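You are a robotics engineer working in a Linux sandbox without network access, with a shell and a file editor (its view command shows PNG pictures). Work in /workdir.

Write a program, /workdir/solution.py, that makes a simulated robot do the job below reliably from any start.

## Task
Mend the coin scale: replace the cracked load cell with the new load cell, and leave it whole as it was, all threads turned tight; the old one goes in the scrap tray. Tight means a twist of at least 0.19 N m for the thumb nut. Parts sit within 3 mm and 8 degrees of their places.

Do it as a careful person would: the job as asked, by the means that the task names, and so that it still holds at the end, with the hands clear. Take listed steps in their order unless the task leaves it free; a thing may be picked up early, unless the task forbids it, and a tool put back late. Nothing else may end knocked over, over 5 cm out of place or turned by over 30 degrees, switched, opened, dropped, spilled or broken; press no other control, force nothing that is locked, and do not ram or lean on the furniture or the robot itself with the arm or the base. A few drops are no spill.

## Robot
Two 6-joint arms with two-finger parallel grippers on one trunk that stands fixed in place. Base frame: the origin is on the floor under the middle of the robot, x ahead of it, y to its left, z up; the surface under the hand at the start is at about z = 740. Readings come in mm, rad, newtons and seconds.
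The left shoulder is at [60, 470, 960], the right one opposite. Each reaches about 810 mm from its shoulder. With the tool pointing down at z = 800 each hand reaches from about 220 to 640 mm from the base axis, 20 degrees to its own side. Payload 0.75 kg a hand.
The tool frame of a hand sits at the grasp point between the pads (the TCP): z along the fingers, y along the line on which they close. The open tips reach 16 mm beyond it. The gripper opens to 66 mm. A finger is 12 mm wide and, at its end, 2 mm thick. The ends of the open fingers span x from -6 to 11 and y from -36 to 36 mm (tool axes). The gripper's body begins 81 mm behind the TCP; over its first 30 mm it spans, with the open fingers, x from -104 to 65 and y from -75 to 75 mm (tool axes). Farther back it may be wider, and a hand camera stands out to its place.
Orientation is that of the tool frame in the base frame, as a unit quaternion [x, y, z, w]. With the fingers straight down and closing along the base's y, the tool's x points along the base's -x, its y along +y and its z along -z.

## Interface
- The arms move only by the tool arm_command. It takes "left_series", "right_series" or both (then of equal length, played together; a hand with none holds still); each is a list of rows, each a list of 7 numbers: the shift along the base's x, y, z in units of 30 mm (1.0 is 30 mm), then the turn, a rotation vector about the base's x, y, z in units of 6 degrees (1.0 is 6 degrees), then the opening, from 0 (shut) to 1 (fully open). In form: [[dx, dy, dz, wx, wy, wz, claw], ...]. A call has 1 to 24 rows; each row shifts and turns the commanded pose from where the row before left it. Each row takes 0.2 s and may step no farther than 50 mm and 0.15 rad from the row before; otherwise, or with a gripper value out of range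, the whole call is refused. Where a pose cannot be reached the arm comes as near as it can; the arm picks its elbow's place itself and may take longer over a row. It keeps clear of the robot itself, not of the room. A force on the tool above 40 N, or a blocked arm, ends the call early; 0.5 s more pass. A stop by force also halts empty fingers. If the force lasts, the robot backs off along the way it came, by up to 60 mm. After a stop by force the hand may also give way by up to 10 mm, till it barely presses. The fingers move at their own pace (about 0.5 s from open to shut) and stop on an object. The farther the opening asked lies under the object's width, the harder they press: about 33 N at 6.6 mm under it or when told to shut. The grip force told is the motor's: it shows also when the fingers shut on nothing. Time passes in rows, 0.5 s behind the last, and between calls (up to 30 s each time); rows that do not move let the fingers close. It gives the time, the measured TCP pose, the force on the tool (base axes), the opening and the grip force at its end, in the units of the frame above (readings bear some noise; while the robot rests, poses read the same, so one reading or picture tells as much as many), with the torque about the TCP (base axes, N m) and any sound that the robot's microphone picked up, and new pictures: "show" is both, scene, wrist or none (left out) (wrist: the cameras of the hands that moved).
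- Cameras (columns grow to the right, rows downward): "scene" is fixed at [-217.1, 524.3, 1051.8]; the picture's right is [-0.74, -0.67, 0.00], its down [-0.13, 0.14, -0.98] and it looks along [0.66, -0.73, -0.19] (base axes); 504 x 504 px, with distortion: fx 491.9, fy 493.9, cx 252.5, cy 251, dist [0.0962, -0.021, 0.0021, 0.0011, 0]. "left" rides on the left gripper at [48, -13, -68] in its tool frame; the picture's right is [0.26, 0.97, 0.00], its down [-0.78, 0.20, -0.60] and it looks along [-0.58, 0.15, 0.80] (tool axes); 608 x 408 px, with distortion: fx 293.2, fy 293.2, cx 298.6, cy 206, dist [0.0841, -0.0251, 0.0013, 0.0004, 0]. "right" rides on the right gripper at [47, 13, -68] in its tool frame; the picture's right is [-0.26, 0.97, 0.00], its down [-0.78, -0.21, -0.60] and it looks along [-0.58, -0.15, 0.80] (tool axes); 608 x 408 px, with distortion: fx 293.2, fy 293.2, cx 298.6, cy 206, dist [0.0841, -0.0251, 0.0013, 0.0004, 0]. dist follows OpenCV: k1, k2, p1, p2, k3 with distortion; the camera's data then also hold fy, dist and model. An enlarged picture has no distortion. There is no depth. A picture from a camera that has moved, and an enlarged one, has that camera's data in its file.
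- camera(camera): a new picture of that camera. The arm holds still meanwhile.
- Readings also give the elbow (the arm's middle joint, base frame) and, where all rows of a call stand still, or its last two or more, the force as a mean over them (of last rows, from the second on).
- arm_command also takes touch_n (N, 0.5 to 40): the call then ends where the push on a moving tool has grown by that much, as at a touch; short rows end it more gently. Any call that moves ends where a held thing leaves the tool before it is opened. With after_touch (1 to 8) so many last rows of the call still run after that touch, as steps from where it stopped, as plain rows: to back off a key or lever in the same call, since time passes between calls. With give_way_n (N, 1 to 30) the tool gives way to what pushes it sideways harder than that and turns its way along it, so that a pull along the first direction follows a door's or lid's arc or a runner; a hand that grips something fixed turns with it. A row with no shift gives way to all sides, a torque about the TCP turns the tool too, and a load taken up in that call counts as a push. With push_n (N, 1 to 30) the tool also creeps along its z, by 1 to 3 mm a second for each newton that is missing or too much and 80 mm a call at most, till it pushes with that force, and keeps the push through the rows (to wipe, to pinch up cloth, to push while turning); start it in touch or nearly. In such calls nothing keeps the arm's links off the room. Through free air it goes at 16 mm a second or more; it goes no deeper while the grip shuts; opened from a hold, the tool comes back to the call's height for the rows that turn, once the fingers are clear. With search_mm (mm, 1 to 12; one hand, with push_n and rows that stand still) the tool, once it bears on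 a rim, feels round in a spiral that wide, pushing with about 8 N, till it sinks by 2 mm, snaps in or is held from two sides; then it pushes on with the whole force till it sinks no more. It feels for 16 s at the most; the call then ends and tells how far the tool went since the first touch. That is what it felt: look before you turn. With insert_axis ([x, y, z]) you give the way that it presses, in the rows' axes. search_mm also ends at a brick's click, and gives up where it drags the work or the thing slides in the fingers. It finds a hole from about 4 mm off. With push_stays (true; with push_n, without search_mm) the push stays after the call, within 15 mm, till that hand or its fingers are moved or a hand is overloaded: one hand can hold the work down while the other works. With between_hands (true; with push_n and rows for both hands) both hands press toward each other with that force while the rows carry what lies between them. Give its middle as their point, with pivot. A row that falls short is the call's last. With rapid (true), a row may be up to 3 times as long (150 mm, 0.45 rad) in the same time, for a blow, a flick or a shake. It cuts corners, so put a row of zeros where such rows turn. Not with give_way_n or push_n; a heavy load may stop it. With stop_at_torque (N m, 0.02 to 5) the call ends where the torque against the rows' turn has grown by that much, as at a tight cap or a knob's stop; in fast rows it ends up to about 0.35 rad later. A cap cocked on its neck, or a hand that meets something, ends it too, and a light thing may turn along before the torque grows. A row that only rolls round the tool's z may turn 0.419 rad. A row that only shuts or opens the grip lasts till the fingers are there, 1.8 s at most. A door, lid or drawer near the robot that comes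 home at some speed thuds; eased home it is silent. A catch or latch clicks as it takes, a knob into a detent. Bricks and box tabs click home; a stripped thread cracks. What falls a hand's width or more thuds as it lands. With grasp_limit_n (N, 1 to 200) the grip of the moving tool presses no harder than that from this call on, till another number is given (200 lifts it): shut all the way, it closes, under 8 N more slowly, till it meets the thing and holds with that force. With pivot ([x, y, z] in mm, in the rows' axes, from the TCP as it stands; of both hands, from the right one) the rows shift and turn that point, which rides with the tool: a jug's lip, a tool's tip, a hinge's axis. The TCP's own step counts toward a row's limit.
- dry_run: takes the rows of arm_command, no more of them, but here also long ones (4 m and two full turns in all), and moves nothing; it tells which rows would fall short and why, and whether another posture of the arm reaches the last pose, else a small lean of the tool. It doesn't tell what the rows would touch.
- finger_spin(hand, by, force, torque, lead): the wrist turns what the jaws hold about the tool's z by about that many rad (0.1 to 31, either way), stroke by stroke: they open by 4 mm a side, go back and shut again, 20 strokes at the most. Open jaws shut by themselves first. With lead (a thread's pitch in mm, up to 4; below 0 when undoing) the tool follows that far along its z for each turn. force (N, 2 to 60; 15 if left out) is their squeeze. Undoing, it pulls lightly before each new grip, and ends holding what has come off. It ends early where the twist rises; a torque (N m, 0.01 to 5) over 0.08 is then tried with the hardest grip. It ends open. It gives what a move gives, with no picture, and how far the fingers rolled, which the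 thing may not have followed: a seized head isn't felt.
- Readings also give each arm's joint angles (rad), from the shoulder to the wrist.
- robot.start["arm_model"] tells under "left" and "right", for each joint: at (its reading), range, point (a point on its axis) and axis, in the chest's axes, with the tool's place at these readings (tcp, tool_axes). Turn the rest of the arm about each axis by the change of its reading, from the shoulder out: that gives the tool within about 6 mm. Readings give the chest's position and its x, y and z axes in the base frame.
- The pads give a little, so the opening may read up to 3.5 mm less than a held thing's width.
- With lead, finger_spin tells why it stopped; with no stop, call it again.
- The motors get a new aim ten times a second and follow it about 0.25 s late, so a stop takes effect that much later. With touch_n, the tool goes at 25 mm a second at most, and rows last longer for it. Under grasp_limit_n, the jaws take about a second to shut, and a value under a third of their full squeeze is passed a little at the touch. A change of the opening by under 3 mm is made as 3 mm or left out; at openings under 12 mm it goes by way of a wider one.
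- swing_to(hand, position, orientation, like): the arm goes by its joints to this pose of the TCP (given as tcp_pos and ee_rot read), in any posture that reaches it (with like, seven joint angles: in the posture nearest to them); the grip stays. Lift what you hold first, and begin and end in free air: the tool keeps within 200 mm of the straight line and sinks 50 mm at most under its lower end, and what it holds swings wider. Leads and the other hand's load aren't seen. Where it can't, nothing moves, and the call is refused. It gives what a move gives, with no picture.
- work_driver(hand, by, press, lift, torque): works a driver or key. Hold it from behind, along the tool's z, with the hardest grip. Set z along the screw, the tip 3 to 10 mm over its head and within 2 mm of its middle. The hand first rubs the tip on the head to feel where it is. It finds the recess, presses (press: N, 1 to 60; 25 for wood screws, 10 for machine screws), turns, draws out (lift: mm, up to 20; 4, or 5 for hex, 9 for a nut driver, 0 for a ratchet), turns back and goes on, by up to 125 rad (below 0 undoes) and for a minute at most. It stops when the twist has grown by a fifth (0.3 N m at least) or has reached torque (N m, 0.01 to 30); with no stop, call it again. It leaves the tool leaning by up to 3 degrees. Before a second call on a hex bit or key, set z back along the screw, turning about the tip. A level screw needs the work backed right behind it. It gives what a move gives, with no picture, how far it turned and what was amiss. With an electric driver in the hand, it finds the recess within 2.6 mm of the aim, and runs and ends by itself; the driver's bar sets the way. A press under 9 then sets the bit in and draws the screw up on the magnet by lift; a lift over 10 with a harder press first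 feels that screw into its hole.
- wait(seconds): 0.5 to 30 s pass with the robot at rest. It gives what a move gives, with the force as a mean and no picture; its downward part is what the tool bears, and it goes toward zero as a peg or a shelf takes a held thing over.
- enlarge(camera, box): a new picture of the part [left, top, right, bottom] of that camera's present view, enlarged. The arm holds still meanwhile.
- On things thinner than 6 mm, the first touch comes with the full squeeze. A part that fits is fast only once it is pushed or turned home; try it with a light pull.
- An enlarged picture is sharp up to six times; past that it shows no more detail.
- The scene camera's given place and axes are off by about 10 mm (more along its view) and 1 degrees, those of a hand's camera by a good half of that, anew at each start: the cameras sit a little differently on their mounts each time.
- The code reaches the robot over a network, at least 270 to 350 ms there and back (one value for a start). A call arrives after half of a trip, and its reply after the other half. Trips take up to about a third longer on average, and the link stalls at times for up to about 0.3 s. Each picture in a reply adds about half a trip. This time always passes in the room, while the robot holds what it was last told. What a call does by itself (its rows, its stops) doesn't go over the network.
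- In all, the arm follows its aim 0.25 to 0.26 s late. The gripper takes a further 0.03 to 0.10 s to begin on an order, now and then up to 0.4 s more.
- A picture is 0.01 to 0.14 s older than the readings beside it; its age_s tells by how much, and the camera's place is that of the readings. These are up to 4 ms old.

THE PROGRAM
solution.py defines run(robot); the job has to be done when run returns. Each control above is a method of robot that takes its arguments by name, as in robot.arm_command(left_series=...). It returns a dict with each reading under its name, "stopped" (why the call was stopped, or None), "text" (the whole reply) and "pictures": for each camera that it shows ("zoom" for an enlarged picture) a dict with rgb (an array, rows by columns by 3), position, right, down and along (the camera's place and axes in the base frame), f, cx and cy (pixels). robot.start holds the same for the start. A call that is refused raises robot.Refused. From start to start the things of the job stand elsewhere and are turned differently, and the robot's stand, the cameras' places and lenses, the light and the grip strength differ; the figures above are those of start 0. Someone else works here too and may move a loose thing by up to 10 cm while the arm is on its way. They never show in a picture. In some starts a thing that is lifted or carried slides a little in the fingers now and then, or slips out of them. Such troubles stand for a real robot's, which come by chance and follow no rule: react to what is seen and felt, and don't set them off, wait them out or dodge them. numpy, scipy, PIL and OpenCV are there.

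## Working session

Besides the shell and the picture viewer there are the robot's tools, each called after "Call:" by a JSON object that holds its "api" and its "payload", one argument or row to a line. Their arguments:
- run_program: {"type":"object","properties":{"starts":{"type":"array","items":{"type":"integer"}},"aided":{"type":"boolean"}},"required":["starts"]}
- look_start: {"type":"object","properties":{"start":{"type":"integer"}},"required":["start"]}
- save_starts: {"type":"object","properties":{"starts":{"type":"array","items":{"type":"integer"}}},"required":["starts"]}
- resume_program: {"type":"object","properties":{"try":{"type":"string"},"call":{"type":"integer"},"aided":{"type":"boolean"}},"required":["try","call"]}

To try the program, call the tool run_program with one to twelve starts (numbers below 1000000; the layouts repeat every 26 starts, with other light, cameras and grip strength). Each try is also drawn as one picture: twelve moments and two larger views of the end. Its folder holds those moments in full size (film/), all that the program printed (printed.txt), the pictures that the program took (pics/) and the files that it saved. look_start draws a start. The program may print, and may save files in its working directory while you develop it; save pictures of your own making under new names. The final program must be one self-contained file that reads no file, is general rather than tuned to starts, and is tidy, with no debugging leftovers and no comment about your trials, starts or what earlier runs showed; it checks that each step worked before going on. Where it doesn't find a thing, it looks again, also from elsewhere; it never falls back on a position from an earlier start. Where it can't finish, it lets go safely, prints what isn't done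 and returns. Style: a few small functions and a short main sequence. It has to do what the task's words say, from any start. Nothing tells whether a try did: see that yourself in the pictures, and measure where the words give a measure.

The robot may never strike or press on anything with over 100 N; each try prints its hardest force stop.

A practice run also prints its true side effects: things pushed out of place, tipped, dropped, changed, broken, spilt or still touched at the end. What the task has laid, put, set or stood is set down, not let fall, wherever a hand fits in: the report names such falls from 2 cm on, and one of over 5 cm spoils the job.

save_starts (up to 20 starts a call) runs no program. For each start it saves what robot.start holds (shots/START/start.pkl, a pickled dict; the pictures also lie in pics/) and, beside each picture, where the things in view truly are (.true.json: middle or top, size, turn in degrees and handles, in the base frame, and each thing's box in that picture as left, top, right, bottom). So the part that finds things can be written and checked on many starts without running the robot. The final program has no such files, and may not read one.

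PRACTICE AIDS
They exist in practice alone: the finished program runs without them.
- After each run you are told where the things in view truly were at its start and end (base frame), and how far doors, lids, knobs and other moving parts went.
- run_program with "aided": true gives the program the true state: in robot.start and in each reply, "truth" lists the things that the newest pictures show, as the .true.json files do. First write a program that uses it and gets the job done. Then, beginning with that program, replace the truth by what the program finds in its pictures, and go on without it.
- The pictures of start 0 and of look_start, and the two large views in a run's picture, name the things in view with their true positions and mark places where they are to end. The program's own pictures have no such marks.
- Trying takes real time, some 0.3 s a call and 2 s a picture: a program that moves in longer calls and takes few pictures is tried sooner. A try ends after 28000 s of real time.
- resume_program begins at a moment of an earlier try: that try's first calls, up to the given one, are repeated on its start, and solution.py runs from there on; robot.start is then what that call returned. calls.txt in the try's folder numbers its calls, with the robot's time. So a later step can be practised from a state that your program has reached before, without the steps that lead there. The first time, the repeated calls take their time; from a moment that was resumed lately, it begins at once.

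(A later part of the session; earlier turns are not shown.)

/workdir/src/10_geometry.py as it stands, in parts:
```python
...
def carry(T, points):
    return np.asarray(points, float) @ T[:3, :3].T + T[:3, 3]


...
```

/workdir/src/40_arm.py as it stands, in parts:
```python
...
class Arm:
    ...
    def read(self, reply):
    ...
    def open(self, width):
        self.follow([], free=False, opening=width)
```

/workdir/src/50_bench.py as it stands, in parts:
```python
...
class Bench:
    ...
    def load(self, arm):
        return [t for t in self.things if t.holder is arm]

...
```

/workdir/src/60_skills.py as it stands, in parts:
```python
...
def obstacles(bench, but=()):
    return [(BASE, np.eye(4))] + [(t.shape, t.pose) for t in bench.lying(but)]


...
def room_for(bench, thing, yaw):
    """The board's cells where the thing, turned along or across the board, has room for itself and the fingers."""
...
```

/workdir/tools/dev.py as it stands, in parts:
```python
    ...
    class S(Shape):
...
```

View /workdir/tmp/a.png

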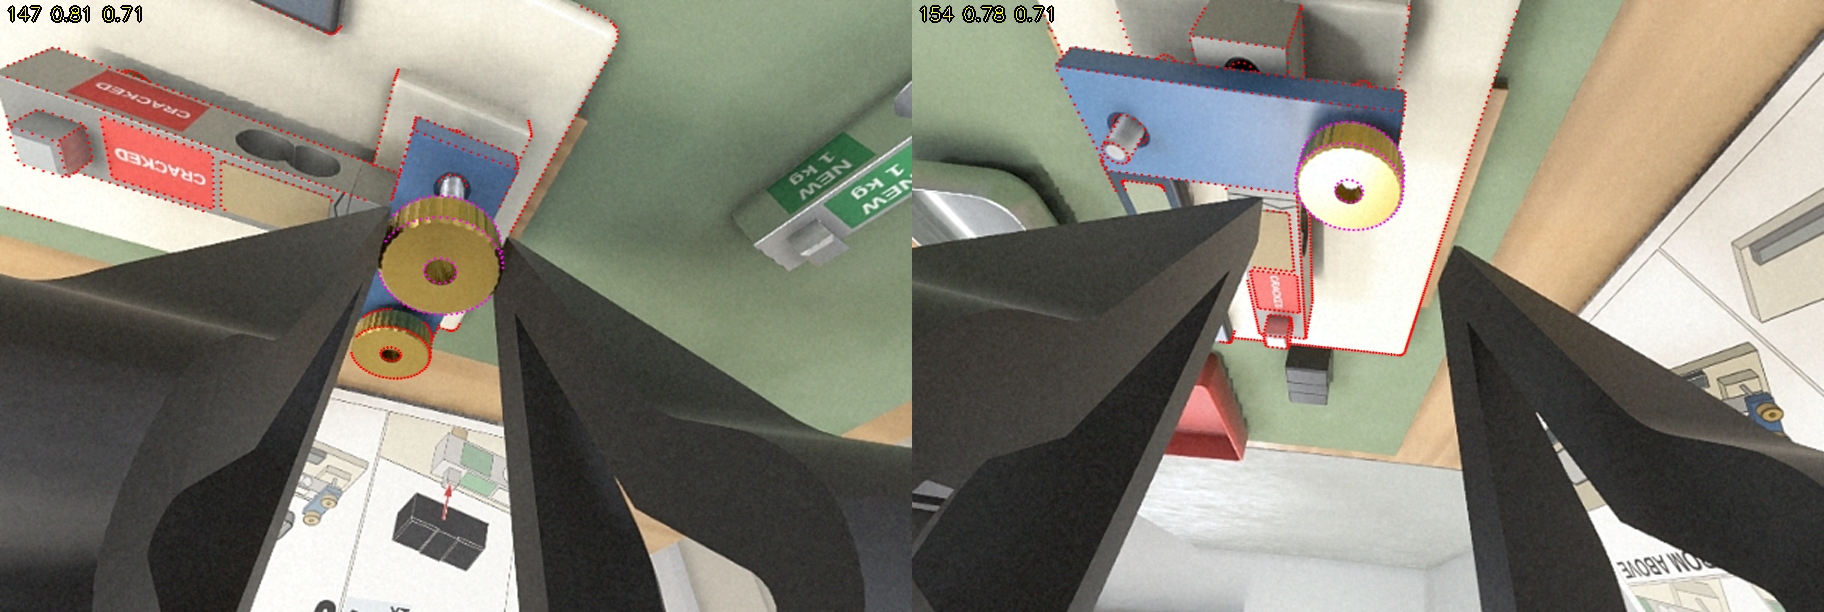

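```bash
cd /workdir; cat tools/dev.py tools/runlib.py; cat > tmp/p1.py <<'E'
exec(open('/workdir/tools/dev.py').read())
import types
def state(run,n,tag):
    r=types.SimpleNamespace(start=pickle.load(open(f'/workdir/shots/{n}/start.pkl','rb')));b=Bench(r)
    L=pickle.load(open(glob.glob(f'/workdir/runs/{run}*/log.pkl')[0],'rb'));S=[e for e in L if e['kind']=='snap' and e['tag']==tag][-1]['state']
    for a,d in zip(b.arms,S['arms']): a.__dict__.update(d)
    b.free=S['free']
    for t,d in zip(b.things,S['things']): t.__dict__.update(d)
    return b
def draw(b,t=None):
    im=np.dstack([b.free*120]*3).astype(np.uint8)
    for s,P in obstacles(b):
        c=((carry(P,s.points)[:,:2]-b.CELLS[0,0,:2])/4)[:,::-1].round().astype(np.int32);cv2.polylines(im,[cv2.convexHull(c)],True,(0,0,255))
    if t: im[room_for(b,t,0)]=(0,255,0)
    return cv2.resize(im[::-1,::-1],None,fx=5,fy=5,interpolation=0)
if __name__=='__main__':
    ims=[]
    for run,n,tag in (('019_start1',1,'surveyed'),('019_start1',1,'plate'),('019_start13',13,'plate'),('019_start14',14,'plate')):
        b=state(run+'/'[:0] if n!=1 else '019_start1/../019_start1',n,tag) if 0 else state(run+('' if n!=1 else '/.'),n,tag);ims.append(draw(b,b.old))
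    cv2.imwrite('tmp/a.png',np.vstack([np.hstack(ims[:2]),np.hstack(ims[2:])]))
E
sed -i 's#glob.glob(f./workdir/runs/{run}\*/log.pkl.)\[0\]#f"/workdir/runs/{run}/log.pkl"#' tmp/p1.py; python3 tmp/p1.py
```

```text
import sys,glob,pickle,json,os
_src=''.join(open(f).read()+'\n\n' for f in sorted(glob.glob('/workdir/src/*.py')))
exec(compile(_src,'srcall','exec'))
np.set_printoptions(suppress=True,precision=2,linewidth=200)
def draw(photo,items,k=2,gamma=0.8,crop=None):
    im=((photo.rgb[...,::-1]/255.)**gamma*255).astype(np.uint8)
    im=cv2.resize(im,None,fx=k,fy=k,interpolation=cv2.INTER_CUBIC)
    cols=[(0,0,255),(0,255,255),(255,0,255),(255,255,0),(0,255,0),(255,128,0),(255,255,255)]
    for i,it in enumerate(items):
        shape,T=it[:2];bl=it[2] if len(it)>2 else ()
        _,px,n,w=photo.outline(shape,T,bl)
        for p in (px+0.5)*k-0.5: cv2.circle(im,tuple(np.round(p*16).astype(int)),12,cols[i%7],-1,cv2.LINE_AA,4)
    if crop: im=im[crop[1]*k:crop[3]*k,crop[0]*k:crop[2]*k]
    return im
def tile(ims,n,out='/workdir/tmp/a.png'):
    H=max(i.shape[0] for i in ims); W=max(i.shape[1] for i in ims)
    ims=[cv2.copyMakeBorder(i,0,H-i.shape[0],0,W-i.shape[1],0) for i in ims]
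    while len(ims)%n: ims.append(ims[0]*0)
    cv2.imwrite(out,np.vstack([np.hstack(ims[i:i+n]) for i in range(0,len(ims),n)]))
def label(im,t):
    im=np.ascontiguousarray(im);cv2.putText(im,str(t),(5,20),0,0.6,(0,0,0),4);cv2.putText(im,str(t),(5,20),0,0.6,(0,255,255),1);return im
def rectify(photo,T,o,ex,ey,rx,ry,k=8,grid=10,gamma=0.8):
    """plane o+a*ex+b*ey of the frame T (->camera)"""
    a=np.arange(rx[0],rx[1],1/k);b=np.arange(ry[1],ry[0],-1/k)
    A,B=np.meshgrid(a,b);P=np.array(o)+A.reshape(-1,1)*ex+B.reshape(-1,1)*ey
    uv=photo.project(carry(T,P)).astype(np.float32).reshape(*A.shape,2)
    im=cv2.remap(((photo.rgb[...,::-1]/255.)**gamma*255).astype(np.uint8),uv[...,0],uv[...,1],cv2.INTER_CUBIC)
    ov=im.copy()
    for g in np.arange(np.ceil(rx[0]/grid)*grid,rx[1],grid):
        u=int(round((g-rx[0])*k));cv2.line(ov,(u,0),(u,im.shape[0]),(0,0,255),1);cv2.putText(im,'%g'%g,(u+2,12),0,0.4,(0,255,255),1);cv2.putText(ov,'%g'%g,(u+2,12),0,0.4,(0,255,255),1)
    for g in np.arange(np.ceil(ry[0]/grid)*grid,ry[1],grid):
        v=int(round((ry[1]-g)*k));cv2.line(ov,(0,v),(im.shape[1],v),(0,0,255),1);cv2.putText(im,'%g'%g,(2,v-2),0,0.4,(0,255,255),1);cv2.putText(ov,'%g'%g,(2,v-2),0,0.4,(0,255,255),1)
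    return cv2.addWeighted(im,0.6,ov,0.4,0)
def TT(p,R):
    T=np.eye(4);T[:3,:3]=R;T[:3,3]=p;return T
def merge(items):
    class S(Shape):
        def __init__(s): pass
    m=S();m.planes=[];m.corners=[]
    m.points=np.vstack([carry(T,s.points) for s,T in items]);m.steps=np.vstack([s.steps@T[:3,:3].T for s,T in items]);m.normals=np.vstack([s.normals@T[:3,:3].T for s,T in items]);m.sharp=np.concatenate([s.sharp for s,T in items])
    for s,T in items: m.planes+=[p@inv(T) for p in s.planes]
    return m
def lock(ph,shape,T0,c=(0,50,60),bl=(),spread=[20,20,20,5,5,5],reach=70):
    best=None;c=carry(T0,[c])[0]
    for dz in (-15,0,15):
      for rz in (-4,0,4):
        T=pose(c/norm(c)*dz+c,(0,0,rz))@pose(-c)@T0;sc,sh=scan(ph,shape,T,bl,reach,3)
        T=pose(np.r_[sh*c[2]/ph.focus[0],0])@T
        r=settle([(ph,shape,bl)],T,T0,spread,widths=(8,6,4,3,2,2,1.4,1,1))
        if best is None or r[1]>best[1]: best=r
    return best
X,Y,Z=np.eye(3)
from scipy.spatial import cKDTree
def match(photo,shape,T,bl,width):
    points,pixels,normals,weights=photo.outline(shape,T,bl)
    offsets=np.arange(-np.ceil(2.5*width+1),np.ceil(2.5*width+1)+0.1,0.5)
    e=photo.profile(pixels,normals,offsets)
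    before,here,after=e[:,:-2],e[:,1:-1],e[:,2:]
    where=offsets[1:-1]+0.25*(after-before)/(2*here-before-after).clip(1e-6)
    likely=((here>before)&(here>=after))*here**2/(here**2+FAINT**2)
    likely=likely*np.sqrt(here/(here+4*FAINT))*np.exp(-0.5*(where/width).clip(-9,9)**2)
    total=likely.sum(1);miss=(likely*where.clip(-99,99)).sum(1)/(total+1e-9)
    return points,pixels,normals,weights*total/(total+0.1),miss
def bundle(build,par,free,groups,widths,sd=2.0,verbose=True):
    """build(par)->dict of shapes; groups: [key,[photos],T,blockers]"""
    par=dict(par)
    for width in widths:
        sh=build(par);D={k:[] for k in sh}
        for f in free:
            p2=dict(par);p2[f]+=0.05;s2=build(p2)
            for k in sh:
                a,b=sh[k],s2[k];ta=a.steps/norm(a.steps,axis=1)[:,None];tb=b.steps/norm(b.steps,axis=1)[:,None]
                _,nn=cKDTree(b.points).query(a.points,k=6);d=b.points[nn]-a.points[:,None];t=tb[nn]
                d-=t*(d*t).sum(2,keepdims=True);cost=norm(d,axis=2)+5*(1-np.abs((t*ta[:,None]).sum(2)));j=cost.argmin(1);d=d[np.arange(len(d)),j];d[cost.min(1)>0.12]=0
                D[k].append(d/0.05)
        n=len(free);N=n+6*len(groups);H=np.eye(N)*1e-4;g=np.zeros(N);H[:n,:n]+=np.eye(n)/sd**2;res=[]
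        for gi,G in enumerate(groups):
            key,phs,T,bl=G;tree=cKDTree(sh[key].points)
            for ph in phs:
                if len(ph.outline(sh[key],T,bl)[0])<6: continue
                pts,px,nr,w,miss=match(ph,sh[key],T,bl,width);idx=tree.query(pts)[1]
                J=np.zeros((len(pts),N))
                for i in range(n): J[:,i]=((ph.project(carry(T,pts+0.01*D[key][i][idx]))-px)*nr).sum(1)*100
                for i,d in enumerate(0.01*np.eye(6)): J[:,n+6*gi+i]=((ph.project(carry(T@pose(d[:3],d[3:]),pts))-px)*nr).sum(1)*100
                H+=J.T@(J*w[:,None]);g+=J.T@(w*miss);res.append(np.sqrt((w*miss**2).sum()/w.sum()))
        x=np.linalg.solve(H,g)
        for i,f in enumerate(free): par[f]+=x[i]
        for gi,G in enumerate(groups): G[2]=G[2]@pose(x[n+6*gi:n+6*gi+3],x[n+6*gi+3:n+6*gi+6])
        if verbose: print(width,'rms',np.mean(res).round(3),'maxstep',np.abs(x[:n]).max().round(2),flush=True)
    s=np.sqrt(np.diag(inv(H)))
    print({f:(round(float(par[f]),2),round(float(s[i]),2)) for i,f in enumerate(free)})
    return par
def loadpic(f):
    d=json.load(open(f+'.json'));d['rgb']=cv2.imread(f+'.png')[...,::-1].copy();return Photo(d)
MOUNT0={}
for h,s in (('left',-1),('right',1)):
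    M=np.eye(4);M[:3]=np.array([[-.256*s,.967,0],[-.776,-.205*s,-.596],[-.576,-.153*s,.803],[47.5,12.7*s,-67.1]]).T
    M[:3,:3]=Rotation.from_matrix(M[:3,:3]).as_matrix();MOUNT0[h]=M
def calib(h,vs):
    views=[(ph,fingers(round(w,1),8),()) for ph,w in vs];best=None
    for dz in range(-24,25,6):
        T=pose((0,0,dz))@inv(MOUNT0[h]);sc,sh=scan(views[0][0],views[0][1],T,(),60,3);T=pose(np.r_[sh*(97+dz)/293,0])@T
        r=settle(views,T,inv(MOUNT0[h]),[6,6,6,.5,.5,.5],widths=(8,6,4,3,2,2,1.4,1,1))
        if best is None or r[1]>best[1]: best=r
    return best[0]
exec(open('/workdir/tools/dev.py').read())
def loadrun(r):
    d=glob.glob(f'/workdir/runs/{r}*')[0];L=pickle.load(open(d+'/log.pkl','rb'))
    shots=[e['call'] for e in L if e['kind']=='shot'];fs=sorted([f for f in glob.glob(d+'/pics/*.png') if not os.path.basename(f).startswith('000_')],key=lambda f:int(os.path.basename(f).split('_')[0]))
    files=dict(zip(shots,fs[len(fs)-len(shots):]))
    looks={e['call']:e for e in L if e['kind']=='look'}
    return L,files,looks
def pic(files,c): return loadpic(files[c][:-4])
```

View /workdir/tmp/a.png

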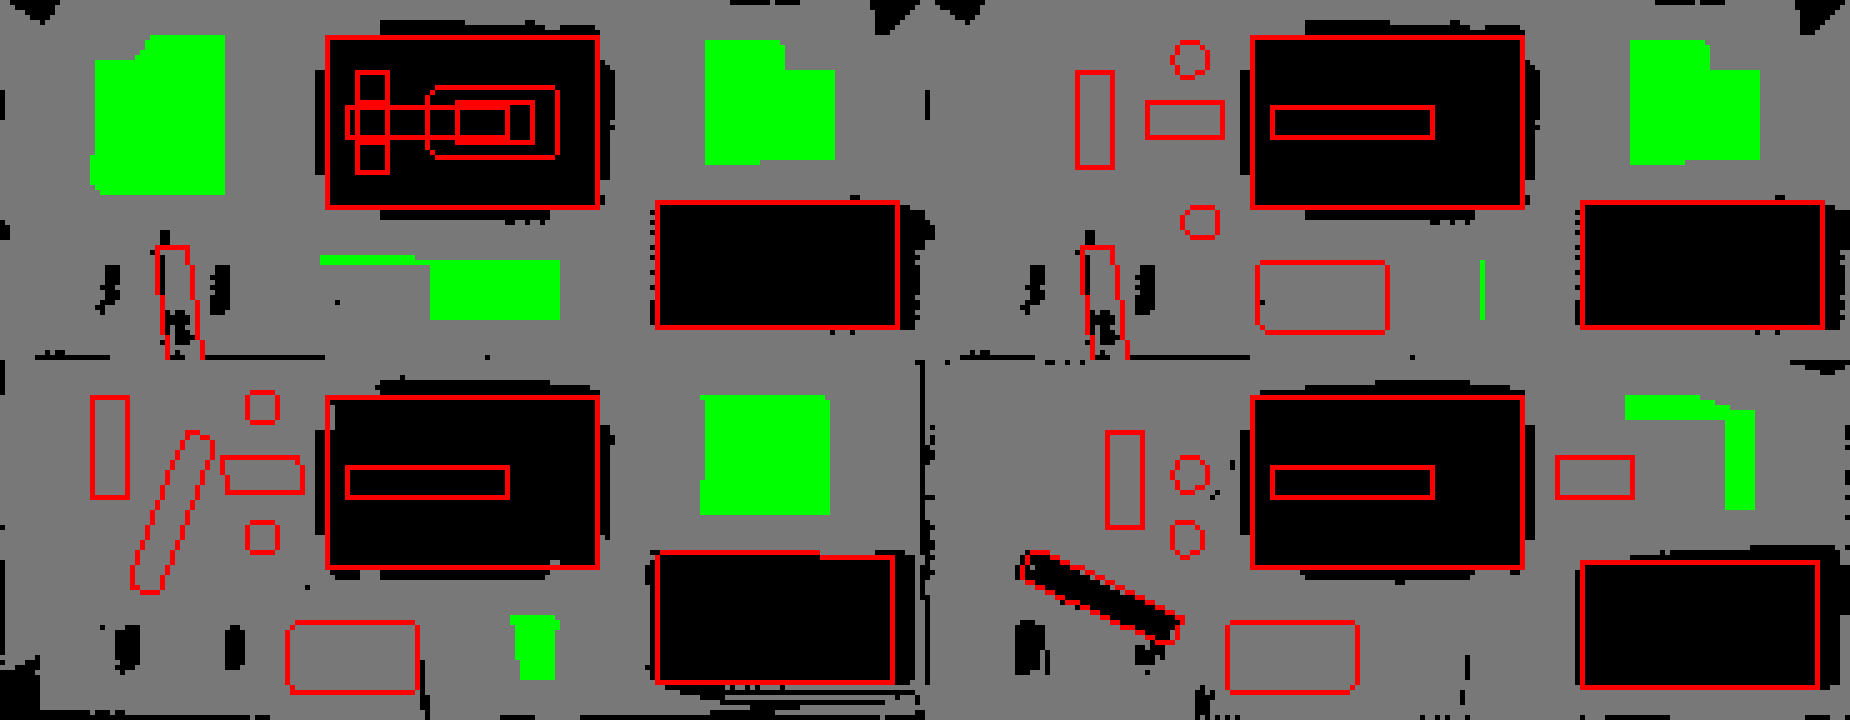

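```bash
cd /workdir; for s in 0 1 3 13 14 22; do echo == $s; grep -B1 -E 'SWING 30 ' runs/019_start$s/log.txt | grep move | cut -c1-190; done; for s in 3 22; do echo == $s;  awk '/snapshot plate2/,/tight0/' runs/019_start$s/log.txt | grep -E 'HEIGHT|stop_at|SWING -' | grep -v arm_command | sed -E 's/to \[[^]]*\]//; s/off \[[^]]*\]//; s/\(left hand.*//' | cut -c1-200; done
```

```text
== 0
[82 167s] move left 7 to [-28.07  72.02  78.91] err [ 4.41 -0.29  0.25 -0.44 -0.74 -0.57] off [  3. -28.  -8.   7.  18.  17.] F [ 1.3  2.2 -0.7] M [-0.2  -0.25 -0.34] w 23.9 {'opening': 0} 
[125 266s] move left 7 to [28.13 71.79 79.99] err [ 1.19 -0.46  0.71  0.21 -0.17 -0.71] off [ -1. -36.  11.   8.  -6.  14.] F [ 3.3 -1.5  0.5] M [ 0.05  0.02 -0.31] w 24.1 {'opening': 0} 
== 1
[75 144s] move left 7 to [-27.94  71.93  79.75] err [ 1.92  0.54 -0.19  0.05 -0.34  0.01] off [  3. -28.  -5.   6.   8.  11.] F [ 3.3 -2.8 -2.4] M [ 0.15  0.12 -0.19] w 24.4 {'opening': 0} 
[79 156s] move left 7 to [-27.79  72.21  78.72] err [-0.21 -0.36 -0.09 -0.01 -0.08 -0.17] off [  1. -25.  -9.   1.   8.  12.] F [ 2.7 -3.2  0.8] M [ 0.09  0.18 -0.1 ] w 24.8 {'opening': 0} 
[118 242s] move left 7 to [28.72 71.61 80.91] err [ 0.71  1.35  1.44  0.13 -0.27 -0.65] off [  2. -25. -11.   5.   5.  19.] F [ 5.5 -1.7 -1.2] M [ 0.25  0.03 -0.11] w 24.2 {'opening': 0} 
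== 3
[80 167s] move left 7 to [-27.88  72.    81.08] err [ 0.69 -0.16 -0.82 -0.06 -0.23 -0.56] off [ -1. -28.  -7.   3.   9.  13.] F [ 0.   0.5 -0.1] M [-0.26 -0.13 -0.3 ] w 24.2 {'opening': 0} 
[87 182s] move left 7 to [-27.85  72.07  81.49] err [-0.28 -0.14  0.11 -0.21  0.11 -0.18] off [  0. -25.  -8.  -4.   6.   9.] F [-2.2  2.6 -0.2] M [-0.26 -0.13 -0.1 ] w 24.8 {'opening': 0} 
[126 274s] move left 7 to [28.1  71.53 79.47] err [ 0.26 -0.17  0.31 -0.03 -0.05 -0.32] off [ -1. -32.  -2.  -0.  -1.   7.] F [-3.7  2.5  0.1] M [-0.38 -0.06 -0.13] w 24.0 {'opening': 0} 
== 13
[77 153s] move left 7 to [-27.8   71.81  80.85] err [ 0.51  0.43 -0.5   0.24 -0.29 -0.4 ] off [ -1. -23. -13.   7.   9.   8.] F [-0.7  0.6 -0.1] M [ 0.06 -0.12 -0.15] w 24.4 {'opening': 0} 
[81 164s] move left 7 to [-27.93  71.86  81.51] err [ 0.06  0.25  0.3   0.03 -0.12 -0.44] off [  0. -21. -14.   4.   7.  11.] F [-0.4 -0.5  0.1] M [ 0.26  0.06 -0.09] w 24.8 {'opening': 0} 
[122 254s] move left 7 to [27.13 71.51 79.64] err [-0.73 -0.29 -0.79  0.07  0.02 -0.31] off [ -2. -25. -14.   1.   7.   4.] F [0.4 0.7 0.1] M [ 0.    0.17 -0.1 ] w 24.4 {'opening': 0} 
== 14
[76 152s] move left 7 to [-28.2   71.88  80.35] err [ 0.72 -0.18  0.26  0.11 -0.12 -0.69] off [ -1. -29.  -6.   4.   1.  16.] F [-2.8  3.3  0.1] M [ 0.2  -0.05 -0.27] w 24.3 {'opening': 0} 
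[130 262s] move left 7 to [28.04 73.73 79.83] err [ 0.24 -0.19  0.35 -0.02 -0.21 -0.31] off [  3. -56.  16.   4.  -8.   6.] F [10.4 -9.9  1. ] M [ 0.06  0.23 -0.17] w 24.2 {'opening': 0} 
[135 274s] move left 7 to [27.64 73.61 82.12] err [ 0.09  1.41 -0.17  0.22  0.18 -0.38] off [  5. -60.  24.   2. -18.   9.] F [ 3.7 -3.7 -3.1] M [-0.06 -0.02 -0.12] w 24.7 {'opening': 0} 
== 22
[80 161s] move left 7 to [-27.79  72.07  80.2 ] err [ 0.22 -0.29 -0.05  0.11 -0.09 -0.77] off [ -1. -26.  -3.   0.   2.  17.] F [-1.9  0.8  0.9] M [ 0.15  0.01 -0.25] w 24.1 {'opening': 0} 
[119 256s] move left 7 to [27.93 71.95 80.2 ] err [-0.01 -0.21 -0.35  0.05  0.02 -0.42] off [ -0. -29.  -2.   1.  -0.  11.] F [ 0.8 -1.4  0.5] M [ 0.12  0.03 -0.06] w 24.1 {'opening': 0} 
== 3
[274 559s] SWING -320 step 8 down 3.0 -> yaw 159.8 
[276 563s] HEIGHT 5.05 True yaw 479.3131228870861
[280 572s] move left 14  err [ 0.28 -0.15  1.28  0.13 -0.23  0.51]  F [-6.4  4.7  2.2] M [ 0.09 -0.16  0.05] w 24.8 {'stop_at_torque': 0.3} 
[280 572s] SWING -320 step 24 down 2.5 -> yaw 160.4 
[282 576s] HEIGHT 4.04 True yaw 479.8046583865018
[284 582s] move left 14  err [ 1.05 -0.75  0.1  -0.02 -0.24  0.52]  F [-3.6  2.7  0.4] M [ 0.02 -0.1   0.09] w 24.8 {'stop_at_torque': 0.3} 
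[284 582s] SWING -320 step 24 down 1.0 -> yaw 160.4 
[286 587s] HEIGHT 3.18 True yaw 479.5273903624745
[291 596s] move left 14  err [ 0.11 -0.1  -0.06  0.33  0.1   0.32]  F [-6.9  6.8  0.5] M [-0.02 -0.14  0.07] w 24.2 {'stop_at_torque': 0.3} 
[291 596s] SWING -320 step 24 down 1.0 -> yaw 160.2 
[293 600s] HEIGHT 2.50 True yaw 479.84839831238446
[296 608s] move left 14  err [ 0.88  0.06 -0.69  0.11  0.01  0.51]  F [ 0.7 -1.8  6.3] M [ 0.04 -0.06  0.1 ] w 24.2 {'stop_at_torque': 0.3} 
[296 608s] SWING -320 step 24 down 1.0 -> yaw 160.4 
[298 612s] HEIGHT 1.48 True yaw 479.2409241765321
[302 629s] move left 41  err [ 1.07 -0.47 -0.    0.05 -0.16  0.33]  F [ 2.5 -2.8  3.9] M [ 0.19 -0.03  0.05] w 24.8 {'stop_at_torque': 0.15} 
[302 629s] SWING -320 step 8 down 1.0 -> yaw 160.3 
[304 634s] HEIGHT 0.22 True yaw 480.05145091398015
[308 650s] move left 41  err [ 0.    0.65 -0.41  0.47  0.36  0.48]  F [-4.5  3.9 -0.1] M [ 0.18 -0.03  0.07] w 24.0 {'stop_at_torque': 0.15} 
[308 650s] SWING -320 step 8 down 1.0 -> yaw 160.5 
[310 654s] HEIGHT -0.68 True yaw 479.8046455902606
[314 671s] move left 41  err [ 0.93 -0.41 -0.04  0.04  0.21  0.59]  F [-0.3  0.5  3.2] M [0.03 0.02 0.11] w 24.2 {'stop_at_torque': 0.15} 
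[314 671s] SWING -320 step 8 down 1.0 -> yaw 160.5 
[316 675s] HEIGHT -1.71 True yaw 479.9986601994911
[320 692s] move left 41  err [ 0.34  0.16 -0.08 -0.21 -0.9  93.74]  F [0.6 1.2 0.2] M [ 0.03 -0.1  -0.2 ] w 24.2 {'stop_at_torque': 0.15} stopped in row 10 
[320 692s] SWING -320 step 8 down 1.0 -> yaw 253.8 
[322 696s] HEIGHT -2.51 True yaw 480.6444687534709
[327 708s] move left 14  err [ 0.21 -1.75  1.04  0.12  0.25  0.8 ]  F [-4.7  3.1  0.5] M [-0.15 -0.15  0.19] w 24.2 {'stop_at_torque': 0.3} 
[327 708s] SWING -40 step 3 down 1.0 -> yaw 440.8 
[329 710s] HEIGHT -2.53 True yaw 479.80265533192625
[334 717s] move left 41  err [  0.16   0.62   0.93  -0.19   0.13 -48.13]  F [ 2.2 -1.1  0.4] M [ 0.01  0.12 -0.33] w 24.2 {'stop_at_torque': 0.15} stopped in row 3 
[334 717s] SWING -320 step 8 down 1.0 -> yaw 471.9 
[336 719s] HEIGHT -2.44 True yaw 481.03914178816626
[339 729s] move left 14  err [ 0.72 -0.07  0.74 -0.07 -0.17  4.73]  F [-2.9  2.8  1.1] M [-0.14 -0.2  -0.12] w 24.2 {'stop_at_torque': 0.3} stopped in row 14 
[339 729s] SWING -40 step 3 down 1.0 -> yaw 444.8 
[341 731s] HEIGHT -2.92 True yaw 444.7552536981213
== 22
[287 557s] SWING -320 step 8 down 3.0 -> yaw 165.3 
[289 561s] HEIGHT 5.14 True yaw 484.4016086535738
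[293 569s] move left 14  err [-0.1  -0.03  1.56  0.07  0.2   0.41]  F [-6.2  3.6  3.4] M [ 0.05 -0.04  0.04] w 24.8 {'stop_at_torque': 0.3} 
[293 569s] SWING -320 step 24 down 2.5 -> yaw 165.3 
[295 573s] HEIGHT 4.32 True yaw 484.48388971850943
[300 582s] move left 14  err [-0.58 -0.61 -0.11  0.32  0.28  0.51]  F [-2.3  0.4  5.4] M [0.13 0.01 0.05] w 24.8 {'stop_at_torque': 0.3} 
[300 582s] SWING -320 step 24 down 1.0 -> yaw 165.4 
[302 586s] HEIGHT 3.33 True yaw 484.62132867087456
[304 593s] move left 14  err [ 0.09 -0.19 -0.11  0.23  0.19  0.21]  F [-3.8  2.9 -0.5] M [ 0.17 -0.07  0.09] w 24.1 {'stop_at_torque': 0.3} 
[304 593s] SWING -320 step 24 down 1.0 -> yaw 165.2 
[306 597s] HEIGHT 2.47 True yaw 484.5844576458252
[309 604s] move left 14  err [ 1.13 -0.44 -0.43  0.06 -0.18  0.49]  F [-1.6  1.3  4.2] M [ 0.2  -0.05  0.06] w 24.8 {'stop_at_torque': 0.3} 
[309 604s] SWING -320 step 24 down 1.0 -> yaw 165.4 
[311 608s] HEIGHT 1.54 True yaw 484.74955477652617
[317 625s] move left 41  err [ 1.33 -0.34 -0.36  0.11 -0.1   0.51]  F [-1.4  0.1  1.1] M [ 0.26 -0.03  0.05] w 24.8 {'stop_at_torque': 0.15} 
[317 625s] SWING -320 step 8 down 1.0 -> yaw 165.5 
[319 629s] HEIGHT 0.56 True yaw 484.5765669776121
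[323 645s] move left 41  err [ 0.87 -0.57 -0.48  0.28  0.22  0.34]  F [-6.   4.9  2. ] M [ 0.17 -0.06  0.06] w 24.1 {'stop_at_torque': 0.15} 
[323 645s] SWING -320 step 8 down 1.0 -> yaw 165.4 
[325 649s] HEIGHT -0.51 True yaw 484.8070363831438
[331 667s] move left 41  err [ 0.61 -0.39 -0.27  0.37  0.12  0.58]  F [-2.9  3.5  2.9] M [0.16 0.03 0.08] w 24.8 {'stop_at_torque': 0.15} 
[331 667s] SWING -320 step 8 down 1.0 -> yaw 165.6 
[333 671s] HEIGHT -1.50 True yaw 485.0382847477165
[339 688s] move left 41  err [ 0.73  0.04  0.06  0.81 -1.47 85.04]  F [ 1.2 -0.8  0.3] M [-0.1   0.02 -0.16] w 24.1 {'stop_at_torque': 0.15} stopped in row 11 
[339 688s] SWING -320 step 8 down 1.0 -> yaw 250.0 
[341 692s] HEIGHT -2.02 True yaw 485.4361850320511
[343 699s] move left 14  err [ 0.47 -0.72  0.82  0.06 -0.26  2.05]  F [-1.5  1.5  0.1] M [-0.05 -0.1  -0.06] w 24.4 {'stop_at_torque': 0.3} stopped in row 14 
[343 699s] SWING -40 step 3 down 1.0 -> yaw 447.0 
[345 701s] HEIGHT -3.68 True yaw 446.9956823116574
```

```bash
cd /workdir; cat tools/fake.py tools/fakes.sh; for s in 0 1 3 6 13 14 22; do grep -A8 SPINNER runs/019_start$s/log.txt | grep HEIGHT | awk '{printf "%s ", $4}'; echo; done
```

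```text
"""fake.py START... : runs solution.py against a kinematic stand-in with stubbed vision (logic check only)"""
import sys,os,pickle,glob,json,types,numpy as np
os.makedirs('/workdir/tmp/fake',exist_ok=True);os.chdir('/workdir/tmp/fake')
exec(compile(open('/workdir/solution.py').read(),'solution.py','exec'))
EV=os.environ.get('EV','');rng=np.random.default_rng(int(os.environ.get('SEED',0)))
class Refused(Exception): pass
class Fake:
    Refused=Refused
    def __init__(s,n):
        s.start=pickle.load(open(f'/workdir/shots/{n}/start.pkl','rb'));s.r={k:v for k,v in s.start.items() if k!='pictures'};T={}
        for f in glob.glob(f'/workdir/shots/{n}/pics/*.true.json'):
            for t in json.load(open(f))['things']: T[t['name']]=t
        s.o=np.r_[T['coin scale base']['centre'][:2],749];s.b=Bench(s);t=T['new load cell']
        s.b.new.pose=at(*(np.array(t['centre'])-s.o)[:2],0,t['yaw']+90);s.b.tray.pose=at(-115,-250)
        s.turns={};s.cmd={};s.lifts=0
        for a in s.b.arms: a.base=at(*-s.o);s.cmd[a.name]=a.forward(a.aim)[0];a.w=66
        for t in s.b.nuts: t.turns=0;t.on=True
    def floor(s,t,P):
        x,y,z=P[:3,3];seats={s.b.new:s.b.old.seat,s.b.carrier:at(0,-25,50),s.b.scoop:at(0,-25,61.9)}
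        seat=seats.get(t,t.seat)
        if norm(gap(seat,P)[:2])<5: return seat[2,3]+(0 if t not in s.b.nuts else min(t.turns,6))
        return 4 if norm(gap(s.b.tray.pose,P)[:2])<40 else 0
    def arm_command(s,stop_at_torque=None,rapid=False,touch_n=None,**kw):
        stop=None
        for a in s.b.arms:
            rows=kw.get(a.name+'_series')
            if rows is None: continue
            assert 1<=len(rows)<=24
            for r in rows:
                r=np.array(r);k=3 if rapid else 1;s.r['clock']+=0.2
                assert norm(r[:3])*30<=50*k and norm(r[3:6])*6<=8.594*k and 0<=r[6]<=1,r
                s.cmd[a.name]=nudged(s.cmd[a.name],np.r_[r[:3]*30,r[3:6]*6]);aim=a.inverse(s.cmd[a.name],a.q);lev=a.forward(aim)[1][2]
                c=aim-DROOP*lev+rng.normal(0,0.001,6);band=PLAY+DRAG*abs(lev);before=a.now;a.q=np.clip(a.q,c-band,c+band)
                if (a.q<a.limits[:,0]).any() or (a.q>a.limits[:,1]).any(): print('LIMIT',a.name,a.q,s.r['clock'])
                want=r[6]*66;held=s.b.load(a)
                if held and want>held[0].width:
                    t=held[0];t.pose,t.holder=levelled(a.now@t.pose),None;f=s.floor(t,t.pose)
                    if t.pose[2,3]-f>3: print('FALL',t.name,t.pose[2,3]-f)
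                    t.pose[2,3]=f;held=[]
                    if t in s.b.nuts and f>50: t.pose[:2,3]=t.seat[:2,3]
                if not held and want<a.w:
                    for t in sorted(s.b.things[:-1],key=lambda t:-t.width):
                        p=carry(inv(t.pose)@a.now,[(0,0,12)])
                        if not t.holder and want<t.width<a.w and t.shape.holds(p,1): t.pose,t.holder=inv(a.now)@t.pose,a;t.pose=t.squared();held=[t];t.z0=a.now[2,3];t.up=False;break
                a.w=held[0].width-0.6 if held else want
                for t in held:
                    P=a.now@t.pose
                    if t in s.b.nuts and norm(gap(t.seat,P)[:2])<5 and P[2,3]<67.5:
                        d=yaw_of(a.now@inv(before))/360;t.turns=min(6.0,t.turns+d)
                        if t.turns<-0.06-(stop_at_torque or 9)/3 and d<0 or t.turns<-0.25: stop='torque'
                    f=s.floor(t,P)
                    if P[2,3]<f or (t in s.b.nuts and t.turns<5.9): a.q=a.solve(raised(a.now,f-P[2,3]))
                    if not t.up and a.now[2,3]>t.z0+14:
                        t.up=True;s.lifts+=1
                        if f'slip{s.lifts},' in EV+',':
                            P=a.now@t.pose;t.holder=None;t.pose=at(*((P[:2,3]+[6,5]) if P[2,3]<40 else (-100,150)),0,yaw_of(P)+20);a.w=0;stop='slipped';print('SLIP',t.name)
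                if stop: break
            T=a.forward(a.q)[0];s.r[a.name+'_tcp_pos']=T[:3,3];s.r[a.name+'_ee_rot']=Rotation.from_matrix(T[:3,:3]).as_quat()
            q=np.zeros(7);q[JOINTS]=a.q;s.r[a.name+'_joint angles']=q;s.r[a.name+'_gripper_width']=a.w
        s.r['clock']+=0.85
        if 'move' in EV and not hasattr(s,'moved') and s.lifts>=6 and any(norm(gap(a.now,s.b.new.pose)[:3])<150 for a in s.b.arms):
            s.moved=1;s.b.new.pose=at(-120,120,0,70);s.b.tray.pose=at(-100,-290,0,20);print('MOVED')
        return dict(s.r,stopped=stop,text='')
    def camera(s,camera): s.r['clock']+=0.9;return dict(s.r,pictures={camera:None},text='')
class Photo:
    def __init__(s,p): pass
def twin(b,t): return F.b.things[b.things.index(t)]
def true(t): return t.holder.now@t.pose if t.holder else t.pose
def spot(b,arm,photo,t,guess,spread,reach=0):
    P=true(twin(b,t));P=inv(arm.now)@P if t.holder else P
    if t.shape is NUT: P=P@at(yaw=yaw_of(inv(P)@guess))
    ok=norm(gap(P,guess)[:3])<3+3*max(spread[:3]) and norm(gap(P,guess)[3:])<25
    if ok: t.pose=P
    say('  spot',t.name,ok);return ok
def discover(b,arm,photo,t,*a):
    P=true(twin(b,t))
    if norm(gap(P,arm.now)[:2])<170: t.pose,t.lost=P,False
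    say('  discover',t.name,not t.lost)
def chart(b,arm,photo): b.free[2:-4,2:-2]=True
def calibrate_camera(arm): arm.mount=np.eye(4);return True
def find_scale(b,arm): arm.base=at(*-F.o);return True
Bench.spot,Bench.discover,Bench.chart,Bench.sight_scale=spot,discover,chart,lambda *a:True
for n in map(int,sys.argv[1:]):
    rng=np.random.default_rng(n+100*int(os.environ.get('SEED',0)));_f=open(f'log_{n}.txt','w');F=Fake(n);run(F)
    print(n,'%.0fs'%F.r['clock'],'calls',CALL[0],[(t.name.split()[-1],true(t)[:3,3].round(),round(yaw_of(true(t)))) for t in F.b.things],[round(t.turns,2) for t in F.b.nuts],flush=True);CALL[0]=0
#!/bin/bash
cd /workdir; export OMP_NUM_THREADS=1 OPENBLAS_NUM_THREADS=1
printf '%s\n' "$@" | timeout 570 xargs -P2 -n1 python3 tools/fake.py 2>&1 | sed 's/array//g;s/np.float64//g;s/  */ /g' | grep -v '^$'
0.38 -0.37 -0.38 
0.34 -0.40 0.04 
-0.33 -0.23 -0.24 0.10 
0.18 0.00 
-0.09 -0.12 -0.62 
-0.23 -0.41 
-0.29 -0.03 -0.48 -0.39 
```

```bash
cd /workdir; cat > tmp/h1.py <<'E'
import re,sys,numpy as np
for s in (0,1,3,6,13,14,22):
    turns=0;out=[];closed=False;head=''
    for l in open(f'/workdir/runs/019_start{s}/log.txt'):
        if 'SPINNER' in l or 'Traceback' in l:
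            if out: print(s,head,np.round(out,2),'mean %.2f'%np.mean(out[1:6]) if len(out)>1 else '')
            turns=0;out=[];head=' '.join(l.split()[3:8])
        if '] move' in l:
            m=re.search(r' w ([\d.]+)',l);closed=float(m.group(1))<28
        m=re.search(r'SWING (-?\d+) step',l)
        if m and closed: turns+=int(m.group(1))/360
        m=re.search(r'HEIGHT (-?[\d.]+) True',l)
        if m and -7<turns<6: out.append(float(m.group(1))-turns)
E
python3 tmp/h1.py
```

```text
0 left lean 0 span 320 [ 0.38  0.14 -0.04  0.16 -0.11 -0.07  0.04 -0.19] mean 0.02
0 left lean 0 span 320 [-0.37 -0.38 -0.14 -0.21 -0.17  0.01  0.05  0.12] mean -0.18
1 left lean 0 span 320 [ 0.34  0.03 -0.48 -0.34 -0.52 -0.54 -0.39 -0.43] mean -0.37
1 left lean 0 span 320 [-0.4   0.04 -0.19 -0.35 -0.2  -0.33 -0.23 -0.18] mean -0.21
3 left lean 0 span 320 [-0.33 -0.23 -0.4  -0.6  -0.77 -0.51 -0.55 -0.47] mean -0.50
3 left lean 0 span 320 [-0.24  0.1  -0.18 -0.09 -0.04 -0.17 -0.01 -0.05] mean -0.07
3 left lean 0 span 320 [5.94 5.82 5.85 6.06 5.92 5.55 5.54] mean 5.84
6 left lean 8 span 160 [0.18 0.23 0.32 0.3  0.37 0.25 0.38 0.32 0.43 0.25 0.28 0.27 0.25 0.26
 0.25 0.12] mean 0.29
13 left lean 0 span 320 [-0.09 -0.12 -0.44 -0.65 -0.57 -0.55 -0.41 -0.55] mean -0.46
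13 left lean 0 span 320 [-0.62 -0.41 -0.37 -0.17 -0.26 -0.08 -0.06  0.01] mean -0.26
13 left lean 0 span 320 [6.27 6.03 5.83 5.91 5.73 6.16 6.07] mean 5.93
14 left lean 0 span 320 [-0.23  0.03  0.04 -0.    0.01  0.21  0.02  0.01] mean 0.06
14 left lean 8 span 140 [-0.41 -0.37 -0.17 -0.21 -0.39 -0.4  -0.47 -0.39 -0.4  -0.49 -0.12 -0.12
 -0.2  -0.06 -0.04 -0.23  0.8  -0.11] mean -0.31
22 left lean 0 span 320 [-0.29 -0.03 -0.02 -0.2  -0.07 -0.22 -0.33 -0.11] mean -0.11
22 left lean 0 span 320 [-0.48 -0.39 -0.28 -0.41 -0.3  -0.25 -0.22 -0.33] mean -0.32
22 left lean 0 span 320 [6.03 6.1  6.   6.03 5.98 5.89 5.71] mean 6.00
```

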